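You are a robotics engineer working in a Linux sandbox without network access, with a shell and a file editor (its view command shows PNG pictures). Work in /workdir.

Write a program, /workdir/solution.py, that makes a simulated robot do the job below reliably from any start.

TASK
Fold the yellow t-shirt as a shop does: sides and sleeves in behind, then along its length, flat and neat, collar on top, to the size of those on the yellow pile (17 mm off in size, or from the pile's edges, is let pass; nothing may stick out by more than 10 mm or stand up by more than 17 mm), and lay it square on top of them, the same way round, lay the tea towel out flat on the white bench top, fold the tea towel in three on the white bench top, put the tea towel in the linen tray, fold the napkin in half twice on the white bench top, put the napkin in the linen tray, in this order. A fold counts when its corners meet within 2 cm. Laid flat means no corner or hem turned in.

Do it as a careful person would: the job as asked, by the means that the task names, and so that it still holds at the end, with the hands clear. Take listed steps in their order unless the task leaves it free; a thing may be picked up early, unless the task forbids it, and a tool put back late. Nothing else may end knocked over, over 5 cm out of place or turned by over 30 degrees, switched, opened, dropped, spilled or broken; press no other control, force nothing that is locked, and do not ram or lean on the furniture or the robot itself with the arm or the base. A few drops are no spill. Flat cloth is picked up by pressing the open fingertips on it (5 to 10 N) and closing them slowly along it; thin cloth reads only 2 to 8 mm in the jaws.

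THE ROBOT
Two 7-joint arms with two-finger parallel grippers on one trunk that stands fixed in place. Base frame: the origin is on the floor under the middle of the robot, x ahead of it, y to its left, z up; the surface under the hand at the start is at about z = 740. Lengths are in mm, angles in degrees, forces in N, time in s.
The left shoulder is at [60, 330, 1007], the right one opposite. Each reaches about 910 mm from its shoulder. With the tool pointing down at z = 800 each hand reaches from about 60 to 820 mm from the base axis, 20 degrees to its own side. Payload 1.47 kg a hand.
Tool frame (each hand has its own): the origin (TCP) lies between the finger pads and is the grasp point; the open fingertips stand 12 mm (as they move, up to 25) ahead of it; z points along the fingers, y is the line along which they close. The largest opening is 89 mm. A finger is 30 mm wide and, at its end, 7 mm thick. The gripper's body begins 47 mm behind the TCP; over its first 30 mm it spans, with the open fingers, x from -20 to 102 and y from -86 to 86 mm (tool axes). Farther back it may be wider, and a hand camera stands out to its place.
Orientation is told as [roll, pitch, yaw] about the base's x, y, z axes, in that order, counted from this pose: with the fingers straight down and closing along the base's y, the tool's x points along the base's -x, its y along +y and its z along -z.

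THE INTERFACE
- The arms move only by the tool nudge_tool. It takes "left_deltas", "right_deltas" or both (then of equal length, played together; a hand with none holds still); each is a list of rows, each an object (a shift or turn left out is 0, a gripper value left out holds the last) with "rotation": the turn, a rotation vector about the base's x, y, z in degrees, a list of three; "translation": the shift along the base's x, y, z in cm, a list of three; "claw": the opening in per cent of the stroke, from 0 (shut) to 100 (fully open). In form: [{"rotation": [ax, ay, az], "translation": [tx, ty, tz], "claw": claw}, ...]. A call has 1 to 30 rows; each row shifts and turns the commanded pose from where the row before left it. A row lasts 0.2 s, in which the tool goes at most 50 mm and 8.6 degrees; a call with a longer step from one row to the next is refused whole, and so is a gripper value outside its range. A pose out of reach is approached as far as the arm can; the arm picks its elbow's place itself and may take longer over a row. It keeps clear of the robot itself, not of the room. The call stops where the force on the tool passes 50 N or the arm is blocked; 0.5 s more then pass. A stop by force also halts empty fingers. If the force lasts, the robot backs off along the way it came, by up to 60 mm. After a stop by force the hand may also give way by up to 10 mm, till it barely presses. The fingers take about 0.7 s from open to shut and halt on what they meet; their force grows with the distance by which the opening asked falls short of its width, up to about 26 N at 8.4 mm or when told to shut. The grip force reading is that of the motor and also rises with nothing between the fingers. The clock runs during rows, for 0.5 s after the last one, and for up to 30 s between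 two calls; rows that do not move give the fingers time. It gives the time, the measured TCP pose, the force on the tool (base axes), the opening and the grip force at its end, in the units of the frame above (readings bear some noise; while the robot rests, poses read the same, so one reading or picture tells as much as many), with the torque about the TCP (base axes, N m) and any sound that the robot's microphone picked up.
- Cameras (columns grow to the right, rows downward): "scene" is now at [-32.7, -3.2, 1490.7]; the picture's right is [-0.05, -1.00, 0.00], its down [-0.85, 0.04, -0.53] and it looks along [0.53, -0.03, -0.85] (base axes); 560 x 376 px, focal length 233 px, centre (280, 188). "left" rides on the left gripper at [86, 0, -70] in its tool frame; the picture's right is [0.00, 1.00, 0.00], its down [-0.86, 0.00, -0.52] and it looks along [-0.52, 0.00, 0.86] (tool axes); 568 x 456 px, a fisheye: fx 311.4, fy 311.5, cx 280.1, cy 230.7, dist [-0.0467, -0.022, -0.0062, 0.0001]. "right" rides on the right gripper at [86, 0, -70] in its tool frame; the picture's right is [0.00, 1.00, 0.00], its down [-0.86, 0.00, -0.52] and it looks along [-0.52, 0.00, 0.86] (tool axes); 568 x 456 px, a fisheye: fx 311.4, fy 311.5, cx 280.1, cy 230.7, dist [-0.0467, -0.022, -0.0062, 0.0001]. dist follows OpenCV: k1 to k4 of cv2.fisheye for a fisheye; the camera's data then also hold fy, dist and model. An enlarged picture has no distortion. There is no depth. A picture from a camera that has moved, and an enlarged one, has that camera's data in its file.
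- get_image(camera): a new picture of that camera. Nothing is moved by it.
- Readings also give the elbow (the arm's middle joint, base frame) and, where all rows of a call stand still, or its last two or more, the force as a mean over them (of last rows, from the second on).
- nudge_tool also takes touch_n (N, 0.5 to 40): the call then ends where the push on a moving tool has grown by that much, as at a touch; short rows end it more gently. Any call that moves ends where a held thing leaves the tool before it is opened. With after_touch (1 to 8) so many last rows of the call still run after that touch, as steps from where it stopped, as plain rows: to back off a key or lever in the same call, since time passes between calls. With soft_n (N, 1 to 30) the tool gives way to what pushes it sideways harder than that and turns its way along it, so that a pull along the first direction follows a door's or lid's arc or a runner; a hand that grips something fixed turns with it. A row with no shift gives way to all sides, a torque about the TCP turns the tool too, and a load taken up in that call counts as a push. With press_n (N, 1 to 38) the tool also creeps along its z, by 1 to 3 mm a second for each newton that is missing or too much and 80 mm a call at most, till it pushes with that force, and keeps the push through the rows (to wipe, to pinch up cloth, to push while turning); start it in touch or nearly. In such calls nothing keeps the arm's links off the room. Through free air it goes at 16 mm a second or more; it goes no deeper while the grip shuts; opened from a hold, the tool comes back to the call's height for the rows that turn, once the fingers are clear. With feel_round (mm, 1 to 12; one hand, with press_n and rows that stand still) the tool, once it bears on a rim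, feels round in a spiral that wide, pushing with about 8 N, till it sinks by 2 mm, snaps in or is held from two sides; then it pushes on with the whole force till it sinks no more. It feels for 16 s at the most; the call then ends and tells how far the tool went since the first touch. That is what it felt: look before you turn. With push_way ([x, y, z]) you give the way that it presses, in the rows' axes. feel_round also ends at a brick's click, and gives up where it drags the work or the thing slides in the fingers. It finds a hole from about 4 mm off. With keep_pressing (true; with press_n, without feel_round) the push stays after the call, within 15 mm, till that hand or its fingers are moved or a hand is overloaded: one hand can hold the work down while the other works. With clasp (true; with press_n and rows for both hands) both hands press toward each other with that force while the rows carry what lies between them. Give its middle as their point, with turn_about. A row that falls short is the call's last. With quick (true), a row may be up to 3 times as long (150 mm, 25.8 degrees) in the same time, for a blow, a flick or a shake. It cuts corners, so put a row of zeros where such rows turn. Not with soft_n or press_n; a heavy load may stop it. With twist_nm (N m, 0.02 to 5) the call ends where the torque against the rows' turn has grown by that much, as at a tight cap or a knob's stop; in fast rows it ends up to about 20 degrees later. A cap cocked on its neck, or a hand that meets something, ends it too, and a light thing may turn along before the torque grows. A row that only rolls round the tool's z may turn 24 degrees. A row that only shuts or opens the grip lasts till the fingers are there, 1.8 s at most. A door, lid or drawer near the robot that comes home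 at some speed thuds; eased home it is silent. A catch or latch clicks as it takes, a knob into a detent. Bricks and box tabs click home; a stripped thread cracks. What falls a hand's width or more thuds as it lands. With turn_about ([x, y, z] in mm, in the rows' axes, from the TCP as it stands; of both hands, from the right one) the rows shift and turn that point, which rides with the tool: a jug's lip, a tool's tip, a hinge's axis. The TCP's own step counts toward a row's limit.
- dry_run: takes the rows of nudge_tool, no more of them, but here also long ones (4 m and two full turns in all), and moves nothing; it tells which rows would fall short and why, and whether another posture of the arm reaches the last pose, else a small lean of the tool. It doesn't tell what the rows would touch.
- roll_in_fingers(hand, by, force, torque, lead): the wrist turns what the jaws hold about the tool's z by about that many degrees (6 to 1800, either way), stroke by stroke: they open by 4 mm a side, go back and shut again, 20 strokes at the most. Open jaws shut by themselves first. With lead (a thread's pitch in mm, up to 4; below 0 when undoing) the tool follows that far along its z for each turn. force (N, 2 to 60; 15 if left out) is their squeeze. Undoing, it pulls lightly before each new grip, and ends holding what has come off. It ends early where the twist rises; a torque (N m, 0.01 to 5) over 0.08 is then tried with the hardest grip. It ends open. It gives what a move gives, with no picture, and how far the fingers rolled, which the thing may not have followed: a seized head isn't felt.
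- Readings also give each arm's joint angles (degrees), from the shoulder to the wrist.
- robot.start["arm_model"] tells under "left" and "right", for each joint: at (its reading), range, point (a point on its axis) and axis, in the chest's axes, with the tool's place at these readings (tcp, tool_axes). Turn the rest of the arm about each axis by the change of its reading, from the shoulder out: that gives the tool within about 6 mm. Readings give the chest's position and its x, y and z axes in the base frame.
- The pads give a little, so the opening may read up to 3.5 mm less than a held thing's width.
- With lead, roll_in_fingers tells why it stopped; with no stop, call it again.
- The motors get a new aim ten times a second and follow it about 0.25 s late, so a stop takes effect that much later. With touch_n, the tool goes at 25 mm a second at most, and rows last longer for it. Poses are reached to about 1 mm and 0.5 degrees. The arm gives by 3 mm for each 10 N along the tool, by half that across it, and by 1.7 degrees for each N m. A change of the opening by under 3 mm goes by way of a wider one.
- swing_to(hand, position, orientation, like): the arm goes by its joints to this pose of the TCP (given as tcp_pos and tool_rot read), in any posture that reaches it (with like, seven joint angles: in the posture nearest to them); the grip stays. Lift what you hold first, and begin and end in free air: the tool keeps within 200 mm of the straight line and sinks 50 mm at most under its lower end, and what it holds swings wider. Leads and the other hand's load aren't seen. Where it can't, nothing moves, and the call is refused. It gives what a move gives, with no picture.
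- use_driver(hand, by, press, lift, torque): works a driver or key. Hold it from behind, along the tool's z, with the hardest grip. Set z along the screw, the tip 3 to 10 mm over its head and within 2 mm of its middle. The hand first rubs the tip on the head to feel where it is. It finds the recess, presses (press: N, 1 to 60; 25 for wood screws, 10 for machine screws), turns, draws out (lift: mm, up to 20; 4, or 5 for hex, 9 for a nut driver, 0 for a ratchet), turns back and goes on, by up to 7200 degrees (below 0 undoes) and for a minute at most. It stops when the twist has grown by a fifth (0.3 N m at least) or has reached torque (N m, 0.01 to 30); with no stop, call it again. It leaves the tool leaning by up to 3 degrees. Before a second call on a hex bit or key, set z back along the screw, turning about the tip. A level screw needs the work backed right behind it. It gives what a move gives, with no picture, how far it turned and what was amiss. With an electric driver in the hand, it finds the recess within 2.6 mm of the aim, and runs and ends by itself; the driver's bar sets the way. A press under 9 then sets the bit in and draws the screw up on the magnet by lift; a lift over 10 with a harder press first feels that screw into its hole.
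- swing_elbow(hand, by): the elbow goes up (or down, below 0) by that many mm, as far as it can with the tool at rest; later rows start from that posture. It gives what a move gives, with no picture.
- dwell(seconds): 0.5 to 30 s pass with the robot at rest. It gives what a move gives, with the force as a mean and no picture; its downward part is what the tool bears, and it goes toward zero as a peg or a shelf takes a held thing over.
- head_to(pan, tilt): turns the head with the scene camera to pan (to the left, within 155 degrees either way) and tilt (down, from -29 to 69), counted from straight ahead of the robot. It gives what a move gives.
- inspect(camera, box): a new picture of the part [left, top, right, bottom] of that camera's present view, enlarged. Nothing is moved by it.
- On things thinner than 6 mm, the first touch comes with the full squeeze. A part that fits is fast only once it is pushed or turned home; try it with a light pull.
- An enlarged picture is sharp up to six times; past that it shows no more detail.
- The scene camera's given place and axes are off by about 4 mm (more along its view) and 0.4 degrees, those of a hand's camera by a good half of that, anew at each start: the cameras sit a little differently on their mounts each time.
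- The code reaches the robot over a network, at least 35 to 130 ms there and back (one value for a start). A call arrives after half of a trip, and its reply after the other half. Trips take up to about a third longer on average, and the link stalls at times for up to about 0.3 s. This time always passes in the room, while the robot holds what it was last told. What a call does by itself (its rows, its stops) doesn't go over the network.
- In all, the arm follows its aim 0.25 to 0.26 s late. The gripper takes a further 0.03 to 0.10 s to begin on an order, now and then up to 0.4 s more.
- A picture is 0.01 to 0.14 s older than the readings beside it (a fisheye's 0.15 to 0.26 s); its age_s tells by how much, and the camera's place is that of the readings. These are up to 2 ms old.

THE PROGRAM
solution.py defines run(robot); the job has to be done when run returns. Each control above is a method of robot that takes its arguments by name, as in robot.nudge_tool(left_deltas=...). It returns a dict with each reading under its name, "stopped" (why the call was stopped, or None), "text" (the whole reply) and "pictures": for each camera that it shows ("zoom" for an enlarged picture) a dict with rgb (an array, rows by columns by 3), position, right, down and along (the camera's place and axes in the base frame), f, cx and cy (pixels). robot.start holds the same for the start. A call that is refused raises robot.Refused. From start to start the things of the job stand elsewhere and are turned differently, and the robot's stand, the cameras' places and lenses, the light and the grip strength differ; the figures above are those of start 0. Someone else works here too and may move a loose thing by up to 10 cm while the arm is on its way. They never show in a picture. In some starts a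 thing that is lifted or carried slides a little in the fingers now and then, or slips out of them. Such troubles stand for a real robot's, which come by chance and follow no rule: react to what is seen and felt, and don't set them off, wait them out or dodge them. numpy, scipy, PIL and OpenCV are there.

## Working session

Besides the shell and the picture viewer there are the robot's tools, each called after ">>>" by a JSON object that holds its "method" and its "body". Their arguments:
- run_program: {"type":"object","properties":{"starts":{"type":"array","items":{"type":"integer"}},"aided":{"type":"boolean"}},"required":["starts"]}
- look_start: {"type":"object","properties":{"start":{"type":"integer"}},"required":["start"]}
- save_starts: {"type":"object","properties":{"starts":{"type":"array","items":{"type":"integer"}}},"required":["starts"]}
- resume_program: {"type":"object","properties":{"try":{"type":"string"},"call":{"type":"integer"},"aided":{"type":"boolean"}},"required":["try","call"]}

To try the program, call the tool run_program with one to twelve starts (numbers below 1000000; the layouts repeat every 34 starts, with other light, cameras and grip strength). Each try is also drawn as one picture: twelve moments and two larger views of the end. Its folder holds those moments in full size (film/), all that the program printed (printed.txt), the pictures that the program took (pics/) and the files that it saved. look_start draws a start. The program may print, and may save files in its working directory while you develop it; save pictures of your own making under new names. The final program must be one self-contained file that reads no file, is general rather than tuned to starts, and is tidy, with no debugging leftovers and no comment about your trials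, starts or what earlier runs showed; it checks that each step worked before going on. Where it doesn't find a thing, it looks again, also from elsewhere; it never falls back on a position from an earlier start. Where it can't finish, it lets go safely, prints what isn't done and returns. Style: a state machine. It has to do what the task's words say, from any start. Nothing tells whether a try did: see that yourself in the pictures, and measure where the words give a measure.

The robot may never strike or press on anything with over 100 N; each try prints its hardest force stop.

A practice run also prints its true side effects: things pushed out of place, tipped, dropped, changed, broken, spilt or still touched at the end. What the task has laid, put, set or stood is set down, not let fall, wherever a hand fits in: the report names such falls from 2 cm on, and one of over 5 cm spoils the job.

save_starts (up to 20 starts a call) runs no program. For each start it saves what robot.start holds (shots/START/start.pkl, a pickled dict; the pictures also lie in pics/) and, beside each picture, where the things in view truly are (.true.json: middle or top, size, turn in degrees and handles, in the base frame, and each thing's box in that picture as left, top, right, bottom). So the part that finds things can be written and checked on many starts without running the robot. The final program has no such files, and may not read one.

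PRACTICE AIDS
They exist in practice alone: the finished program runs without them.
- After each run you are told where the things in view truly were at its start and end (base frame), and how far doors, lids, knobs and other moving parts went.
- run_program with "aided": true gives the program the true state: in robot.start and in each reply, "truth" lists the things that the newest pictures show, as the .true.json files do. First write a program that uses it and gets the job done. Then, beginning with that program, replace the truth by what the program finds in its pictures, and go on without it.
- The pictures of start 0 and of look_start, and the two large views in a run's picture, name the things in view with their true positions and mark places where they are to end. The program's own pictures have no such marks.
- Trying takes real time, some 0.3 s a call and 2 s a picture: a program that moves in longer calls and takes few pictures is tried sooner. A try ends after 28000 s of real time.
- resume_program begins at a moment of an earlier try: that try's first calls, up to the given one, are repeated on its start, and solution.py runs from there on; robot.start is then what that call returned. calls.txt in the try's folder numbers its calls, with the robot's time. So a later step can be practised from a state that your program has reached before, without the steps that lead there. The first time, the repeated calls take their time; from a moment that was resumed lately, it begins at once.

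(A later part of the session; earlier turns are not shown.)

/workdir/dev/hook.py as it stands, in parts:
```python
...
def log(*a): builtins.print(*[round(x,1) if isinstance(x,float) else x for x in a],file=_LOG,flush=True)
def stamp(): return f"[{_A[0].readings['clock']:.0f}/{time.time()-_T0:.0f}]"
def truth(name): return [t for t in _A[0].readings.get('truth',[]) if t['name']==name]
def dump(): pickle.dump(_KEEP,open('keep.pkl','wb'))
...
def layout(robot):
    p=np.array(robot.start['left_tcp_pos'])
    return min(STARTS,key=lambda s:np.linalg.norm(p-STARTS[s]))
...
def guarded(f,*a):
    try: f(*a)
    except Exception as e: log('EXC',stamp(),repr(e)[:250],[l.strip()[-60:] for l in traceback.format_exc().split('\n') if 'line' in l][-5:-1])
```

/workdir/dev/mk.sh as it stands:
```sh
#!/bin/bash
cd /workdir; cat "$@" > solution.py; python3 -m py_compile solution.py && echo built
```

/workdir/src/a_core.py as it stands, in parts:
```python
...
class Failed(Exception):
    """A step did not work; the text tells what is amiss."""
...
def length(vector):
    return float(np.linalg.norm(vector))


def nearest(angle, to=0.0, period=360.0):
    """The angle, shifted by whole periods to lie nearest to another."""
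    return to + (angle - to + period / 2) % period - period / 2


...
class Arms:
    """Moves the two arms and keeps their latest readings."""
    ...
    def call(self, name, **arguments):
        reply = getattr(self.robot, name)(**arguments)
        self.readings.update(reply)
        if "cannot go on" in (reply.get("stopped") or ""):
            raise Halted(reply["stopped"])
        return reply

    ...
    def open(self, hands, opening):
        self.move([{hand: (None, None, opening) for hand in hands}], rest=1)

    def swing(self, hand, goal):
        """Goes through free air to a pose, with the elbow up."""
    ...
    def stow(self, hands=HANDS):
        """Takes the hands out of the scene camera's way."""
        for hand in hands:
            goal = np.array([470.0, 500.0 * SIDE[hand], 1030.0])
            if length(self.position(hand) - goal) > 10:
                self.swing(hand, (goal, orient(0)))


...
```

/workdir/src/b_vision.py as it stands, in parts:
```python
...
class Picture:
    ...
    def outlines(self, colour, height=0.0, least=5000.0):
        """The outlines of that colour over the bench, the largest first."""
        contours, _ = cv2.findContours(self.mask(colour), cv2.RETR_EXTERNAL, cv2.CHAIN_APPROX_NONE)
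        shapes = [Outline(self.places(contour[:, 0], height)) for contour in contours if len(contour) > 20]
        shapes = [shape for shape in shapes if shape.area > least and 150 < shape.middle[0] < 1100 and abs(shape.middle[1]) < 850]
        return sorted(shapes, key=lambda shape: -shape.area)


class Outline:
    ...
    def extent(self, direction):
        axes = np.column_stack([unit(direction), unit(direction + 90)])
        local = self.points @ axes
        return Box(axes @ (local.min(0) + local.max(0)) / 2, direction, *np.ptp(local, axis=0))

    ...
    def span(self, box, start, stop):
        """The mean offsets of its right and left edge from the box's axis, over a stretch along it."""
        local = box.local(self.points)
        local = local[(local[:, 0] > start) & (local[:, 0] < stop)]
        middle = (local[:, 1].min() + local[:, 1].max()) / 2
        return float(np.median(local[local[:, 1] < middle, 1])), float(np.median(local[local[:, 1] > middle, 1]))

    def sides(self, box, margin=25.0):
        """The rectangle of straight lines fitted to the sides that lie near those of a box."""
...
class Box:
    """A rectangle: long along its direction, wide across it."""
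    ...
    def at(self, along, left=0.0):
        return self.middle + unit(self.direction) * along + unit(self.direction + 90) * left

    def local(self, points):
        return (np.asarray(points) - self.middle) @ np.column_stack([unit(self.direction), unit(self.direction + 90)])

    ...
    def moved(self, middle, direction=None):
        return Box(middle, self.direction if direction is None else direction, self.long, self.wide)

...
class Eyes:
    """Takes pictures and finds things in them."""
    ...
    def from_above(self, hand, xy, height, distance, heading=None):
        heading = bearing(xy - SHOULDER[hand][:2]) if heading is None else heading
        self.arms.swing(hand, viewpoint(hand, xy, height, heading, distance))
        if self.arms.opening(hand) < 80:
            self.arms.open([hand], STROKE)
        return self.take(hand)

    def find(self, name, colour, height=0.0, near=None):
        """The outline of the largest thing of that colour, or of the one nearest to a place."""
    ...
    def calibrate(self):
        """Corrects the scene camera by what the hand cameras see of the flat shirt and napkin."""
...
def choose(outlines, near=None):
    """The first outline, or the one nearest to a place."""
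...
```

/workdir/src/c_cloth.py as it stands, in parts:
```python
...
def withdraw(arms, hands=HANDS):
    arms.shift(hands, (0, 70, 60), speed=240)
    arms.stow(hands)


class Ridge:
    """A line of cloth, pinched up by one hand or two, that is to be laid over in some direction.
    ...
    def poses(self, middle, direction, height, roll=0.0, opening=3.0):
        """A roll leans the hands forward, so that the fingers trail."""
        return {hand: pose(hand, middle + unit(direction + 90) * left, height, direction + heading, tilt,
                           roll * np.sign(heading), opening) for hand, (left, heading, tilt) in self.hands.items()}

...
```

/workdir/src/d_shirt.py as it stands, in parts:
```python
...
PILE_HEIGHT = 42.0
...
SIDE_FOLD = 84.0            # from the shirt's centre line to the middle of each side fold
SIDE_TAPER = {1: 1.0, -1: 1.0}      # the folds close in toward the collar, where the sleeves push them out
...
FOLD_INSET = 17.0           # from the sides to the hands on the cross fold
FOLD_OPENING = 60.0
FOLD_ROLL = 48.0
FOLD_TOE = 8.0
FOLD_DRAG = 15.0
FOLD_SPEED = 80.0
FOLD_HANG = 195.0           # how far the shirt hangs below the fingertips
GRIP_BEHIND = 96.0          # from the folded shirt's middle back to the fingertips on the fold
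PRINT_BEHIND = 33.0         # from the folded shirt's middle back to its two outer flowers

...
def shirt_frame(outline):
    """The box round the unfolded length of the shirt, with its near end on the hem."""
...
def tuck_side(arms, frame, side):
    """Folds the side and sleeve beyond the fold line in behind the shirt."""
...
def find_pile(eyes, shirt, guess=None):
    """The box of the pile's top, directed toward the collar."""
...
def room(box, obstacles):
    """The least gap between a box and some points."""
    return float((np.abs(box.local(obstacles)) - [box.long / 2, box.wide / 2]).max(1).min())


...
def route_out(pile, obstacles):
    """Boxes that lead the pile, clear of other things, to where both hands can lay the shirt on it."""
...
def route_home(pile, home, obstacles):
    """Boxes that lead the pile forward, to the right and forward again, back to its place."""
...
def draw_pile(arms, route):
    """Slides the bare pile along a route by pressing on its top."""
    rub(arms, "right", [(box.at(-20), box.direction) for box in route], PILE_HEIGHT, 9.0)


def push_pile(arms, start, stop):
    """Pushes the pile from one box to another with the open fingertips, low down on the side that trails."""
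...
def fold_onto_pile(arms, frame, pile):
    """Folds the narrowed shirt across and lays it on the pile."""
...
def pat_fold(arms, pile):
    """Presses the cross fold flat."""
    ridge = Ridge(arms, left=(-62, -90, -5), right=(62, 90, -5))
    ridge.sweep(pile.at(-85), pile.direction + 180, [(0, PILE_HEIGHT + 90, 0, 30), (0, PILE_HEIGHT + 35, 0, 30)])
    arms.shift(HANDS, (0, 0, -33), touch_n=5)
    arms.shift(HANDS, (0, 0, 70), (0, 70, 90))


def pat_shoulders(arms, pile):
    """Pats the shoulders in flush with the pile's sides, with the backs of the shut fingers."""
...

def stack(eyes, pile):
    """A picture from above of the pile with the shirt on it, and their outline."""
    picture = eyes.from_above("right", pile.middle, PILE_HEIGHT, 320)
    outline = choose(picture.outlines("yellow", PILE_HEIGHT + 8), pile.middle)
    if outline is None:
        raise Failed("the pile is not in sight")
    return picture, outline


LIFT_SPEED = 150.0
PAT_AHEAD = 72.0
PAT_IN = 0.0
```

```bash
cd /workdir && python3 - <<'E'
import re
s=open('src/d_shirt.py').read()
s=s.replace('''

LIFT_SPEED = 150.0
PAT_AHEAD = 72.0
PAT_IN = 0.0''','')
s=s.replace('''PRINT_BEHIND = 33.0 ''','''LIFT_SPEED = 150.0
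PAT_AHEAD = 72.0
PAT_IN = 0.0
PRINT_BEHIND = 33.0 ''')
i=s.index('def stack(')
s=s[:i]+'''def find_stack(eyes, guess):
    """The box of the pile with the shirt on it."""
    picture = eyes.from_above("right", guess.middle, PILE_HEIGHT, 320)
    outline = choose(picture.outlines("yellow", PILE_HEIGHT + 20), guess.middle)
    if outline is None:
        raise Failed("the pile is not in sight")
    box = outline.box(guess.direction)
    return guess.moved(box.middle, box.direction)


def return_pile(arms, eyes, pile, home, obstacles):
    """Pushes the pile back to its place, leg by leg; tells whether it got there."""
    goals = [home.moved(home.middle + [ahead, 0]) for ahead in (0, 8, 16, 24)]
    goal = next((goal for goal in goals if room(goal, obstacles) > 30), goals[-1])
    for _ in range(7):
        if length(pile.middle - home.middle) < 30 and abs(pile.direction - home.direction) < 16:
            return True
        stop = next((box for box in route_home(pile, goal, obstacles) if length(box.middle - pile.middle) > 14), None)
        if stop is None:
            break
        push_pile(arms, pile, stop)
        pile = find_stack(eyes, stop)
    return length(pile.middle - home.middle) < 42 and abs(pile.direction - home.direction) < 26
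'''
open('src/d_shirt.py','w').write(s)
E
cat > dev/s5.py <<'E'
def state(tag,eyes,near,look=True):
    TAG[0]=tag
    s=find_stack(eyes,near) if look else None
    b=sorted(truth('folded yellow t-shirt'),key=lambda t:-t['centre'][2]); t=truth('yellow t-shirt')
    P=Box(b[0]['centre'][:2],nearest(b[0]['yaw']+90,0,180),229,189) if b else near
    L=lambda x:P.local(np.array(x)[...,:2]).round().astype(int).tolist()
    log(' ',tag,stamp(),'pile',P,'seen',s and (L(s.middle),round(s.direction-P.direction,1)),*(['cor',L(t[0]['corners']),'top',t[0]['top_z']-782] if t else []))
    return s,P
def shirt(arms):
    eyes=Eyes(arms); arms.stow(); arms.call('head_to',pan=0,tilt=58); TAG[0]='cal'; eyes.calibrate()
    TAG[0]='flat'; f=shirt_frame(eyes.find('t-shirt','yellow',2)); body=f.wide
    tuck_side(arms,f,1)
    TAG[0]='one'; g=shirt_frame(eyes.find('t-shirt','yellow',4))
    tuck_side(arms,Box(g.at(0,(body-g.wide)/2),g.direction,g.long,body),-1)
    TAG[0]='two'; o=eyes.find('t-shirt','yellow',7); g=o.sides(o.box()); g2=o.extent(g.direction); g=Box(g.at(g.local(g2.middle)[0]),g.direction,g2.long,g.wide); log(' two',stamp(),g,[np.round(o.span(g,s,s+80)) for s in(-200,-40,100)])
    TAG[0]='nap'; nap=eyes.find('napkin','pink').points[::4]
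    TAG[0]='pile'; home=find_pile(eyes,g2); ob=np.r_[nap,o.points[::4]]; r=route_out(home,ob); log(' route',r[0],r[-1])
    draw_pile(arms,r); TAG[0]='park'; pile=find_pile(eyes,g2,r[-1])
    if length(pile.middle-r[-1].middle)>12 or abs(pile.direction-r[-1].direction)>5:
        log(' off',pile); draw_pile(arms,[pile,r[-1]]); pile=find_pile(eyes,g2,r[-1])
    log(' parked',stamp(),pile,[(b['centre'],b['yaw']+90) for b in truth('folded yellow t-shirt')])
    TAG[0]='fold'; arms.stow(); fold_onto_pile(arms,g,pile); withdraw(arms,['left'])
    state('laid',eyes,pile); TAG[0]='pat'; arms.stow()
    if PATF:
        for h,goal in Ridge(arms,left=(-70,-90,-5),right=(70,90,-5)).poses(pile.at(-85),pile.direction+180,PILE_HEIGHT+110).items(): arms.swing(h,goal)
        pat_fold(arms,pile)
    pat_shoulders(arms,pile); arms.stow(['left']); s,P=state('patted',eyes,pile)
    _pp=push_pile
    def pp(arms,a,b):
        log('   push',a,'->',b); _pp(arms,a,b)
    globals()['push_pile']=pp
    TAG[0]='ret'; ok=return_pile(arms,eyes,pile,home,nap); log(' home',ok,home); state('back',eyes,home)
def run(robot):
    L=layout(robot)
    V={0:dict(),1:dict(FOLD_TOE=0,PAT_IN=6),2:dict(FOLD_TOE=16),3:dict(FOLD_INSET=11,PAT_IN=10),4:dict(FOLD_INSET=25,PATF=0),5:dict(LIFT_SPEED=70,PAT_IN=6),
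       6:dict(SIDE_TAPER={1:3,-1:2}),7:dict(SIDE_TAPER={1:4,-1:3},SIDE_FOLD=82,PATF=0),9:dict(FOLD_SPEED=45,PAT_AHEAD=90),11:dict(FOLD_DRAG=40,FOLD_TOE=16,PAT_IN=14),12:dict(FOLD_ROLL=62,FOLD_INSET=12,FOLD_DRAG=0),31:dict(FOLD_OPENING=72,FOLD_HANG=189,FOLD_TOE=0,PAT_IN=10,PAT_AHEAD=90)}[L]
    globals().update(dict(PATF=1),**V); log('L',L,V)
    guarded(shirt,Arms(robot)); dump()
E
dev/mk.sh src/a_core.py src/b_vision.py src/c_cloth.py src/d_shirt.py dev/hook.py dev/s5.py
```

```text
built
```

>>> {"method": "run_program", "body": {"starts": [0,1,2,3,4,5,6,7,9,11,12,31], "aided": true}}

```text
start 0: the program ran to its end; ended at 206 s after 103 calls; force stops 0; side effects: none; picture: runs/024_start0/film.png
truly, at the start (base frame, mm): yellow t-shirt middle [456.0, 120.0, 742.0], its own corners (two of the hem, then the upper outer ends) [[225.0, 287.0, 742.0], [225.0, -46.0, 742.0], [571.0, -132.0, 743.0], [571.0, 372.0, 743.0]], the middle of its top edge [659.0, 120.0, 742.0], 100% lying open; tea towel middle [357.0, 483.0, 758.0], its own corners [[300.0, 550.0, 741.0], [388.0, 618.0, 752.0], [407.0, 367.0, 741.0], [280.0, 355.0, 741.0]], 28% lying open; white bench top top [565.0, 120.0, 740.0], turned 90.0 degrees; tray top [602.0, 702.0, 745.0], turned -95.0 degrees; napkin middle [387.0, -344.0, 740.0], its own corners [[219.0, -254.0, 740.0], [298.0, -513.0, 740.0], [555.0, -432.0, 740.0], [478.0, -177.0, 740.0]], 100% lying open; linen tray middle [602.0, 702.0, 755.0], turned -95.0 degrees; folded yellow t-shirt middle [632.0, -317.0, 771.0], turned -88.0 degrees; folded yellow t-shirt middle [637.0, -310.0, 750.0], turned -91.0 degrees
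truly, at the end (base frame, mm): yellow t-shirt middle [648.0, -325.0, 793.0], its own corners (two of the hem, then the upper outer ends) [[729.0, -271.0, 788.0], [726.0, -366.0, 789.0], [721.0, -297.0, 793.0], [722.0, -331.0, 786.0]], the middle of its top edge [763.0, -316.0, 783.0], 30% lying open; tea towel middle [357.0, 483.0, 758.0], its own corners [[300.0, 550.0, 741.0], [388.0, 618.0, 752.0], [407.0, 367.0, 741.0], [280.0, 355.0, 741.0]], 28% lying open; white bench top top [565.0, 120.0, 740.0], turned 90.0 degrees; tray top [602.0, 702.0, 745.0], turned -95.0 degrees; napkin middle [421.0, -333.0, 741.0], its own corners [[253.0, -243.0, 740.0], [333.0, -501.0, 740.0], [584.0, -415.0, 740.0], [513.0, -168.0, 740.0]], 100% lying open; folded yellow t-shirt middle [665.0, -316.0, 771.0], turned -88.0 degrees; folded yellow t-shirt middle [670.0, -310.0, 750.0], turned -91.0 degrees; linen tray middle [602.0, 702.0, 755.0], turned -95.0 degrees

start 1: the program ran to its end; ended at 237 s after 127 calls; force stops 0; side effects: none; picture: runs/024_start1/film.png
truly, at the start (base frame, mm): yellow t-shirt middle [456.0, -30.0, 742.0], its own corners (two of the hem, then the upper outer ends) [[225.0, 137.0, 742.0], [225.0, -196.0, 742.0], [571.0, -282.0, 743.0], [571.0, 223.0, 743.0]], the middle of its top edge [659.0, -30.0, 742.0], 100% lying open; tea towel middle [357.0, 333.0, 758.0], its own corners [[300.0, 400.0, 741.0], [387.0, 468.0, 752.0], [407.0, 217.0, 741.0], [280.0, 205.0, 741.0]], 28% lying open; white bench top top [565.0, -30.0, 740.0], turned 90.0 degrees; tray top [652.0, 369.0, 745.0], turned -4.0 degrees; napkin middle [384.0, -475.0, 740.0], its own corners [[239.0, -351.0, 740.0], [260.0, -620.0, 740.0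], [529.0, -599.0, 740.0], [508.0, -330.0, 740.0]], 100% lying open; linen tray middle [652.0, 369.0, 755.0], turned -4.0 degrees
truly, at the end (base frame, mm): yellow t-shirt middle [771.0, -310.0, 793.0], its own corners (two of the hem, then the upper outer ends) [[846.0, -245.0, 788.0], [871.0, -307.0, 790.0], [829.0, -262.0, 790.0], [836.0, -309.0, 789.0]], the middle of its top edge [877.0, -269.0, 782.0], 30% lying open; tea towel middle [357.0, 333.0, 758.0], its own corners [[300.0, 400.0, 741.0], [387.0, 468.0, 752.0], [407.0, 217.0, 741.0], [280.0, 205.0, 741.0]], 28% lying open; white bench top top [565.0, -30.0, 740.0], turned 90.0 degrees; tray top [652.0, 369.0, 745.0], turned -4.0 degrees; napkin middle [384.0, -475.0, 740.0], its own corners [[239.0, -351.0, 740.0], [260.0, -620.0, 740.0], [529.0, -599.0, 740.0], [508.0, -330.0, 740.0]], 100% lying open; folded yellow t-shirt middle [771.0, -309.0, 771.0], turned -69.0 degrees; folded yellow t-shirt middle [768.0, -307.0, 750.0], turned -73.0 degrees; linen tray middle [652.0, 369.0, 755.0], turned -4.0 degrees

start 2: the program ran to its end; ended at 216 s after 119 calls; force stops 0; side effects: none; picture: runs/024_start2/film.png
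truly, at the start (base frame, mm): yellow t-shirt middle [456.0, 70.0, 742.0], its own corners (two of the hem, then the upper outer ends) [[224.0, 237.0, 742.0], [225.0, -96.0, 742.0], [571.0, -182.0, 743.0], [571.0, 323.0, 743.0]], the middle of its top edge [659.0, 70.0, 742.0], 100% lying open; tea towel middle [357.0, 433.0, 758.0], its own corners [[300.0, 500.0, 741.0], [387.0, 568.0, 752.0], [407.0, 317.0, 741.0], [280.0, 305.0, 741.0]], 28% lying open; white bench top top [565.0, 70.0, 740.0], turned 90.0 degrees; tray top [704.0, 574.0, 745.0], turned -97.0 degrees; napkin middle [363.0, -372.0, 740.0], its own corners [[196.0, -280.0, 740.0], [271.0, -539.0, 740.0], [530.0, -464.0, 740.0], [455.0, -205.0, 740.0]], 100% lying open; linen tray middle [704.0, 574.0, 755.0], turned -97.0 degrees; folded yellow t-shirt middle [754.0, -271.0, 771.0], turned -101.0 degrees; folded yellow t-shirt middle [761.0, -266.0, 750.0], turned -104.0 degrees
truly, at the end (base frame, mm): yellow t-shirt middle [742.0, -271.0, 793.0], its own corners (two of the hem, then the upper outer ends) [[827.0, -266.0, 786.0], [810.0, -334.0, 785.0], [807.0, -258.0, 806.0], [783.0, -294.0, 788.0]], the middle of its top edge [859.0, -284.0, 783.0], 30% lying open; tea towel middle [357.0, 433.0, 758.0], its own corners [[300.0, 500.0, 741.0], [387.0, 568.0, 752.0], [407.0, 317.0, 741.0], [280.0, 305.0, 741.0]], 28% lying open; white bench top top [565.0, 70.0, 740.0], turned 90.0 degrees; tray top [704.0, 574.0, 745.0], turned -97.0 degrees; napkin middle [363.0, -372.0, 740.0], its own corners [[196.0, -280.0, 740.0], [271.0, -539.0, 740.0], [530.0, -464.0, 740.0], [455.0, -205.0, 740.0]], 100% lying open; folded yellow t-shirt middle [759.0, -271.0, 771.0], turned -100.0 degrees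; folded yellow t-shirt middle [759.0, -266.0, 750.0], turned -102.0 degrees; linen tray middle [704.0, 574.0, 755.0], turned -97.0 degrees

start 3: the program ran to its end; ended at 211 s after 111 calls; force stops 0; side effects: none; picture: runs/024_start3/film.png
truly, at the start (base frame, mm): yellow t-shirt middle [456.0, 20.0, 742.0], its own corners (two of the hem, then the upper outer ends) [[224.0, 187.0, 742.0], [225.0, -146.0, 742.0], [571.0, -232.0, 743.0], [571.0, 273.0, 743.0]], the middle of its top edge [659.0, 20.0, 742.0], 100% lying open; tea towel middle [357.0, 383.0, 758.0], its own corners [[300.0, 450.0, 741.0], [387.0, 518.0, 752.0], [407.0, 267.0, 741.0], [280.0, 255.0, 741.0]], 28% lying open; white bench top top [565.0, 20.0, 740.0], turned 90.0 degrees; tray top [746.0, 478.0, 745.0], turned 84.0 degrees; napkin middle [367.0, -411.0, 740.0], its own corners [[239.0, -269.0, 740.0], [226.0, -539.0, 740.0], [495.0, -552.0, 740.0], [509.0, -283.0, 740.0]], 100% lying open; folded yellow t-shirt middle [645.0, -354.0, 771.0], turned -90.0 degrees; folded yellow t-shirt middle [651.0, -348.0, 750.0], turned -93.0 degrees
truly, at the end (base frame, mm): yellow t-shirt middle [644.0, -363.0, 794.0], its own corners (two of the hem, then the upper outer ends) [[738.0, -332.0, 789.0], [728.0, -401.0, 790.0], [703.0, -324.0, 795.0], [701.0, -385.0, 787.0]], the middle of its top edge [758.0, -361.0, 783.0], 29% lying open; tea towel middle [357.0, 383.0, 758.0], its own corners [[300.0, 450.0, 741.0], [387.0, 518.0, 752.0], [407.0, 267.0, 741.0], [280.0, 255.0, 741.0]], 28% lying open; white bench top top [565.0, 20.0, 740.0], turned 90.0 degrees; tray top [746.0, 478.0, 745.0], turned 84.0 degrees; napkin middle [367.0, -411.0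, 740.0], its own corners [[239.0, -269.0, 740.0], [226.0, -539.0, 740.0], [495.0, -552.0, 740.0], [509.0, -283.0, 740.0]], 100% lying open; folded yellow t-shirt middle [658.0, -357.0, 771.0], turned -90.0 degrees; folded yellow t-shirt middle [662.0, -352.0, 750.0], turned -93.0 degrees; linen tray middle [746.0, 478.0, 755.0], turned 84.0 degrees

start 4: the program ran to its end; ended at 234 s after 122 calls; force stops 0; side effects: none; picture: runs/024_start4/film.png
truly, at the start (base frame, mm): yellow t-shirt middle [506.0, -30.0, 742.0], its own corners (two of the hem, then the upper outer ends) [[275.0, 137.0, 742.0], [275.0, -196.0, 742.0], [621.0, -282.0, 743.0], [621.0, 223.0, 743.0]], the middle of its top edge [709.0, -30.0, 742.0], 100% lying open; tea towel middle [407.0, 333.0, 758.0], its own corners [[350.0, 400.0, 741.0], [437.0, 468.0, 752.0], [457.0, 217.0, 741.0], [330.0, 205.0, 741.0]], 28% lying open; white bench top top [615.0, -30.0, 740.0], turned 90.0 degrees; tray top [683.0, 450.0, 745.0], turned -74.0 degrees; napkin middle [413.0, -451.0, 740.0], its own corners [[283.0, -311.0, 740.0], [273.0, -581.0, 740.0], [543.0, -591.0, 740.0], [553.0, -321.0, 740.0]], 100% lying open; folded yellow t-shirt middle [828.0, -337.0, 771.0], turned -99.0 degrees; folded yellow t-shirt middle [834.0, -332.0, 750.0], turned -101.0 degrees
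truly, at the end (base frame, mm): yellow t-shirt middle [829.0, -336.0, 797.0], its own corners (two of the hem, then the upper outer ends) [[901.0, -306.0, 787.0], [889.0, -396.0, 795.0], [901.0, -340.0, 797.0], [872.0, -351.0, 796.0]], the middle of its top edge [944.0, -346.0, 783.0], 30% lying open; tea towel middle [407.0, 333.0, 758.0], its own corners [[350.0, 400.0, 741.0], [437.0, 468.0, 752.0], [457.0, 217.0, 741.0], [330.0, 205.0, 741.0]], 28% lying open; white bench top top [615.0, -30.0, 740.0], turned 90.0 degrees; tray top [683.0, 450.0, 745.0], turned -74.0 degrees; napkin middle [413.0, -451.0, 740.0], its own corners [[283.0, -311.0, 740.0], [273.0, -581.0, 740.0], [543.0, -591.0, 740.0], [553.0, -321.0, 740.0]], 100% lying open; folded yellow t-shirt middle [832.0, -328.0, 771.0], turned -94.0 degrees; folded yellow t-shirt middle [826.0, -323.0, 750.0], turned -96.0 degrees; linen tray middle [683.0, 450.0, 755.0], turned -74.0 degrees

start 5: the program ran to its end; ended at 239 s after 119 calls; force stops 0; side effects: none; picture: runs/024_start5/film.png
truly, at the start (base frame, mm): yellow t-shirt middle [456.0, 20.0, 742.0], its own corners (two of the hem, then the upper outer ends) [[224.0, 187.0, 742.0], [225.0, -146.0, 742.0], [571.0, -232.0, 743.0], [571.0, 273.0, 743.0]], the middle of its top edge [659.0, 20.0, 742.0], 100% lying open; tea towel middle [357.0, 383.0, 758.0], its own corners [[300.0, 450.0, 741.0], [387.0, 518.0, 752.0], [407.0, 267.0, 741.0], [280.0, 255.0, 741.0]], 28% lying open; white bench top top [565.0, 20.0, 740.0], turned 90.0 degrees; tray top [640.0, 499.0, 745.0], turned 96.0 degrees; napkin middle [375.0, -413.0, 740.0], its own corners [[243.0, -275.0, 740.0], [238.0, -545.0, 740.0], [508.0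, -550.0, 740.0], [513.0, -280.0, 740.0]], 100% lying open; linen tray middle [640.0, 499.0, 755.0], turned 96.0 degrees; folded yellow t-shirt middle [794.0, -233.0, 771.0], turned -95.0 degrees
truly, at the end (base frame, mm): yellow t-shirt middle [794.0, -228.0, 794.0], its own corners (two of the hem, then the upper outer ends) [[879.0, -207.0, 801.0], [860.0, -262.0, 794.0], [863.0, -196.0, 803.0], [852.0, -249.0, 792.0]], the middle of its top edge [910.0, -226.0, 783.0], 30% lying open; tea towel middle [357.0, 383.0, 758.0], its own corners [[300.0, 450.0, 741.0], [387.0, 518.0, 752.0], [407.0, 267.0, 741.0], [280.0, 255.0, 741.0]], 28% lying open; white bench top top [565.0, 20.0, 740.0], turned 90.0 degrees; tray top [640.0, 499.0, 745.0], turned 96.0 degrees; napkin middle [375.0, -413.0, 740.0], its own corners [[243.0, -275.0, 740.0], [238.0, -545.0, 740.0], [508.0, -550.0, 740.0], [513.0, -280.0, 740.0]], 100% lying open; folded yellow t-shirt middle [799.0, -227.0, 771.0], turned -92.0 degrees; folded yellow t-shirt middle [792.0, -220.0, 750.0], turned -92.0 degrees; linen tray middle [640.0, 499.0, 755.0], turned 96.0 degrees

start 6: the program ran to its end; ended at 236 s after 119 calls; force stops 0; side effects: none; picture: runs/024_start6/film.png
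truly, at the start (base frame, mm): yellow t-shirt middle [506.0, -30.0, 742.0], its own corners (two of the hem, then the upper outer ends) [[275.0, 137.0, 742.0], [275.0, -196.0, 742.0], [621.0, -282.0, 743.0], [621.0, 223.0, 743.0]], the middle of its top edge [709.0, -30.0, 742.0], 100% lying open; tea towel middle [407.0, 333.0, 758.0], its own corners [[350.0, 400.0, 741.0], [437.0, 468.0, 752.0], [457.0, 217.0, 741.0], [330.0, 205.0, 741.0]], 28% lying open; white bench top top [615.0, -30.0, 740.0], turned 90.0 degrees; tray top [765.0, 442.0, 745.0], turned 61.0 degrees; napkin middle [425.0, -462.0, 740.0], its own corners [[277.0, -341.0, 740.0], [305.0, -610.0, 740.0], [573.0, -582.0, 740.0], [546.0, -314.0, 740.0]], 100% lying open
truly, at the end (base frame, mm): yellow t-shirt middle [799.0, -384.0, 796.0], its own corners (two of the hem, then the upper outer ends) [[881.0, -285.0, 781.0], [868.0, -425.0, 786.0], [870.0, -372.0, 793.0], [829.0, -407.0, 786.0]], the middle of its top edge [920.0, -365.0, 783.0], 31% lying open; tea towel middle [407.0, 333.0, 758.0], its own corners [[350.0, 400.0, 741.0], [437.0, 468.0, 752.0], [457.0, 217.0, 741.0], [330.0, 205.0, 741.0]], 28% lying open; white bench top top [615.0, -30.0, 740.0], turned 90.0 degrees; tray top [765.0, 442.0, 745.0], turned 61.0 degrees; napkin middle [425.0, -462.0, 740.0], its own corners [[277.0, -341.0, 740.0], [305.0, -610.0, 740.0], [573.0, -582.0, 740.0], [546.0, -314.0, 740.0]], 100% lying open; folded yellow t-shirt middle [813.0, -390.0, 771.0], turned -81.0 degrees; folded yellow t-shirt middle [809.0, -385.0, 750.0], turned -85.0 degrees; linen tray middle [765.0, 442.0, 755.0], turned 61.0 degrees

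start 7: the program ran to its end; ended at 194 s after 106 calls; force stops 0; side effects: none; picture: runs/024_start7/film.png
truly, at the start (base frame, mm): yellow t-shirt middle [456.0, 70.0, 742.0], its own corners (two of the hem, then the upper outer ends) [[225.0, 237.0, 742.0], [225.0, -96.0, 742.0], [571.0, -182.0, 743.0], [571.0, 322.0, 743.0]], the middle of its top edge [659.0, 70.0, 742.0], 100% lying open; tea towel middle [357.0, 433.0, 758.0], its own corners [[300.0, 500.0, 741.0], [388.0, 568.0, 752.0], [407.0, 317.0, 741.0], [280.0, 305.0, 741.0]], 28% lying open; white bench top top [565.0, 70.0, 740.0], turned 90.0 degrees; tray top [726.0, 598.0, 745.0], turned 84.0 degrees; napkin middle [359.0, -361.0, 740.0], its own corners [[248.0, -206.0, 740.0], [204.0, -472.0, 740.0], [470.0, -516.0, 740.0], [514.0, -250.0, 740.0]], 100% lying open
truly, at the end (base frame, mm): yellow t-shirt middle [645.0, -359.0, 795.0], its own corners (two of the hem, then the upper outer ends) [[728.0, -284.0, 786.0], [747.0, -412.0, 786.0], [700.0, -315.0, 799.0], [676.0, -346.0, 787.0]], the middle of its top edge [767.0, -342.0, 783.0], 30% lying open; tea towel middle [357.0, 433.0, 758.0], its own corners [[300.0, 500.0, 741.0], [388.0, 568.0, 752.0], [407.0, 317.0, 741.0], [280.0, 305.0, 741.0]], 28% lying open; white bench top top [565.0, 70.0, 740.0], turned 90.0 degrees; tray top [726.0, 598.0, 745.0], turned 84.0 degrees; napkin middle [359.0, -361.0, 740.0], its own corners [[248.0, -206.0, 740.0], [204.0, -472.0, 740.0], [470.0, -516.0, 740.0], [514.0, -250.0, 740.0]], 100% lying open; folded yellow t-shirt middle [665.0, -355.0, 771.0], turned -81.0 degrees; folded yellow t-shirt middle [669.0, -351.0, 750.0], turned -84.0 degrees; linen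 tray middle [726.0, 598.0, 755.0], turned 84.0 degrees

start 9: the program ran to its end; ended at 229 s after 120 calls; force stops 0; side effects: none; picture: runs/024_start9/film.png
truly, at the start (base frame, mm): yellow t-shirt middle [456.0, 70.0, 742.0], its own corners (two of the hem, then the upper outer ends) [[224.0, 237.0, 742.0], [225.0, -96.0, 742.0], [571.0, -182.0, 743.0], [571.0, 323.0, 743.0]], the middle of its top edge [659.0, 70.0, 742.0], 100% lying open; tea towel middle [357.0, 433.0, 758.0], its own corners [[300.0, 500.0, 741.0], [387.0, 568.0, 752.0], [407.0, 317.0, 741.0], [280.0, 305.0, 741.0]], 28% lying open; white bench top top [565.0, 70.0, 740.0], turned 90.0 degrees; tray top [742.0, 691.0, 745.0], turned 101.0 degrees; napkin middle [345.0, -375.0, 740.0], its own corners [[186.0, -269.0, 740.0], [239.0, -534.0, 740.0], [504.0, -481.0, 740.0], [451.0, -216.0, 740.0]], 100% lying open
truly, at the end (base frame, mm): yellow t-shirt middle [762.0, -279.0, 797.0], its own corners (two of the hem, then the upper outer ends) [[836.0, -271.0, 797.0], [813.0, -354.0, 786.0], [830.0, -306.0, 787.0], [800.0, -304.0, 787.0]], the middle of its top edge [875.0, -317.0, 783.0], 29% lying open; tea towel middle [357.0, 433.0, 758.0], its own corners [[300.0, 500.0, 741.0], [387.0, 568.0, 752.0], [407.0, 317.0, 741.0], [280.0, 305.0, 741.0]], 28% lying open; white bench top top [565.0, 70.0, 740.0], turned 90.0 degrees; tray top [742.0, 691.0, 745.0], turned 101.0 degrees; napkin middle [345.0, -375.0, 740.0], its own corners [[186.0, -269.0, 740.0], [239.0, -534.0, 740.0], [504.0, -481.0, 740.0], [451.0, -216.0, 740.0]], 100% lying open; folded yellow t-shirt middle [777.0, -285.0, 771.0], turned -108.0 degrees; folded yellow t-shirt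 middle [772.0, -278.0, 750.0], turned -111.0 degrees; linen tray middle [742.0, 691.0, 755.0], turned 101.0 degrees

start 11: the program ran to its end; ended at 235 s after 119 calls; force stops 0; side effects: none; picture: runs/024_start11/film.png
truly, at the start (base frame, mm): yellow t-shirt middle [456.0, -30.0, 742.0], its own corners (two of the hem, then the upper outer ends) [[225.0, 137.0, 742.0], [225.0, -196.0, 742.0], [571.0, -282.0, 743.0], [571.0, 222.0, 743.0]], the middle of its top edge [659.0, -30.0, 742.0], 100% lying open; tea towel middle [357.0, 333.0, 758.0], its own corners [[300.0, 400.0, 741.0], [388.0, 468.0, 752.0], [407.0, 217.0, 741.0], [280.0, 205.0, 741.0]], 28% lying open; white bench top top [565.0, -30.0, 740.0], turned 90.0 degrees; tray top [565.0, 643.0, 745.0], turned -8.0 degrees; napkin middle [386.0, -473.0, 740.0], its own corners [[256.0, -333.0, 740.0], [246.0, -603.0, 740.0], [516.0, -613.0, 740.0], [526.0, -343.0, 740.0]], 100% lying open
truly, at the end (base frame, mm): yellow t-shirt middle [673.0, -443.0, 795.0], its own corners (two of the hem, then the upper outer ends) [[764.0, -408.0, 786.0], [747.0, -496.0, 785.0], [736.0, -423.0, 797.0], [717.0, -457.0, 786.0]], the middle of its top edge [792.0, -451.0, 783.0], 28% lying open; tea towel middle [357.0, 333.0, 758.0], its own corners [[300.0, 400.0, 741.0], [388.0, 468.0, 752.0], [407.0, 217.0, 741.0], [280.0, 205.0, 741.0]], 28% lying open; white bench top top [565.0, -30.0, 740.0], turned 90.0 degrees; tray top [565.0, 643.0, 745.0], turned -8.0 degrees; napkin middle [386.0, -473.0, 740.0], its own corners [[256.0, -333.0, 740.0], [246.0, -603.0, 740.0], [516.0, -613.0, 740.0], [526.0, -343.0, 740.0]], 100% lying open; folded yellow t-shirt middle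 [692.0, -429.0, 771.0], turned -92.0 degrees; folded yellow t-shirt middle [691.0, -427.0, 750.0], turned -96.0 degrees; linen tray middle [565.0, 643.0, 755.0], turned -8.0 degrees

start 12: the program ran to its end; ended at 227 s after 119 calls; force stops 0; side effects: none; picture: runs/024_start12/film.png
truly, at the start (base frame, mm): yellow t-shirt middle [456.0, 70.0, 742.0], its own corners (two of the hem, then the upper outer ends) [[224.0, 237.0, 742.0], [225.0, -96.0, 742.0], [571.0, -182.0, 743.0], [571.0, 323.0, 743.0]], the middle of its top edge [659.0, 70.0, 742.0], 100% lying open; tea towel middle [357.0, 433.0, 758.0], its own corners [[300.0, 500.0, 741.0], [387.0, 568.0, 752.0], [407.0, 317.0, 741.0], [280.0, 305.0, 741.0]], 28% lying open; white bench top top [565.0, 70.0, 740.0], turned 90.0 degrees; tray top [727.0, 635.0, 745.0], turned -5.0 degrees; napkin middle [365.0, -383.0, 740.0], its own corners [[220.0, -259.0, 740.0], [241.0, -528.0, 740.0], [510.0, -507.0, 740.0], [489.0, -238.0, 740.0]], 100% lying open; folded yellow t-shirt middle [730.0, -322.0, 771.0], turned -56.0 degrees; linen tray middle [727.0, 635.0, 755.0], turned -5.0 degrees; folded yellow t-shirt middle [731.0, -314.0, 750.0], turned -59.0 degrees
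truly, at the end (base frame, mm): yellow t-shirt middle [726.0, -320.0, 796.0], its own corners (two of the hem, then the upper outer ends) [[776.0, -236.0, 785.0], [827.0, -315.0, 787.0], [761.0, -258.0, 805.0], [771.0, -301.0, 788.0]], the middle of its top edge [823.0, -262.0, 783.0], 29% lying open; tea towel middle [357.0, 433.0, 758.0], its own corners [[300.0, 500.0, 741.0], [387.0, 568.0, 752.0], [407.0, 317.0, 741.0], [280.0, 305.0, 741.0]], 28% lying open; white bench top top [565.0, 70.0, 740.0], turned 90.0 degrees; tray top [727.0, 635.0, 745.0], turned -5.0 degrees; napkin middle [365.0, -383.0, 740.0], its own corners [[220.0, -259.0, 740.0], [241.0, -528.0, 740.0], [510.0, -507.0, 740.0], [489.0, -238.0, 740.0]], 100% lying open; folded yellow t-shirt middle [732.0, -318.0, 771.0], turned -58.0 degrees; folded yellow t-shirt middle [727.0, -317.0, 750.0], turned -62.0 degrees; linen tray middle [727.0, 635.0, 755.0], turned -5.0 degrees

start 31: the program ran to its end; ended at 235 s after 119 calls; force stops 0; side effects: none; picture: runs/024_start31/film.png
truly, at the start (base frame, mm): yellow t-shirt middle [556.0, 70.0, 742.0], its own corners (two of the hem, then the upper outer ends) [[324.0, 237.0, 742.0], [325.0, -96.0, 742.0], [671.0, -182.0, 743.0], [671.0, 323.0, 743.0]], the middle of its top edge [759.0, 70.0, 742.0], 100% lying open; tea towel middle [457.0, 433.0, 758.0], its own corners [[400.0, 500.0, 741.0], [487.0, 568.0, 752.0], [507.0, 317.0, 741.0], [380.0, 305.0, 741.0]], 28% lying open; white bench top top [665.0, 70.0, 740.0], turned 90.0 degrees; tray top [713.0, 528.0, 745.0], turned -99.0 degrees; napkin middle [474.0, -366.0, 740.0], its own corners [[374.0, -203.0, 740.0], [311.0, -466.0, 740.0], [574.0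, -529.0, 740.0], [637.0, -266.0, 740.0]], 100% lying open; linen tray middle [713.0, 528.0, 755.0], turned -99.0 degrees
truly, at the end (base frame, mm): yellow t-shirt middle [878.0, -227.0, 794.0], its own corners (two of the hem, then the upper outer ends) [[956.0, -180.0, 790.0], [961.0, -255.0, 791.0], [947.0, -204.0, 796.0], [947.0, -220.0, 788.0]], the middle of its top edge [992.0, -219.0, 783.0], 31% lying open; tea towel middle [457.0, 433.0, 758.0], its own corners [[400.0, 500.0, 741.0], [487.0, 568.0, 752.0], [507.0, 317.0, 741.0], [380.0, 305.0, 741.0]], 28% lying open; white bench top top [665.0, 70.0, 740.0], turned 90.0 degrees; tray top [713.0, 528.0, 745.0], turned -99.0 degrees; napkin middle [474.0, -366.0, 740.0], its own corners [[374.0, -203.0, 740.0], [311.0, -466.0, 740.0], [574.0, -529.0, 740.0], [637.0, -266.0, 740.0]], 100% lying open; folded yellow t-shirt middle [882.0, -213.0, 771.0], turned -86.0 degrees; folded yellow t-shirt middle [878.0, -209.0, 750.0], turned -89.0 degrees; linen tray middle [713.0, 528.0, 755.0], turned -99.0 degrees
```

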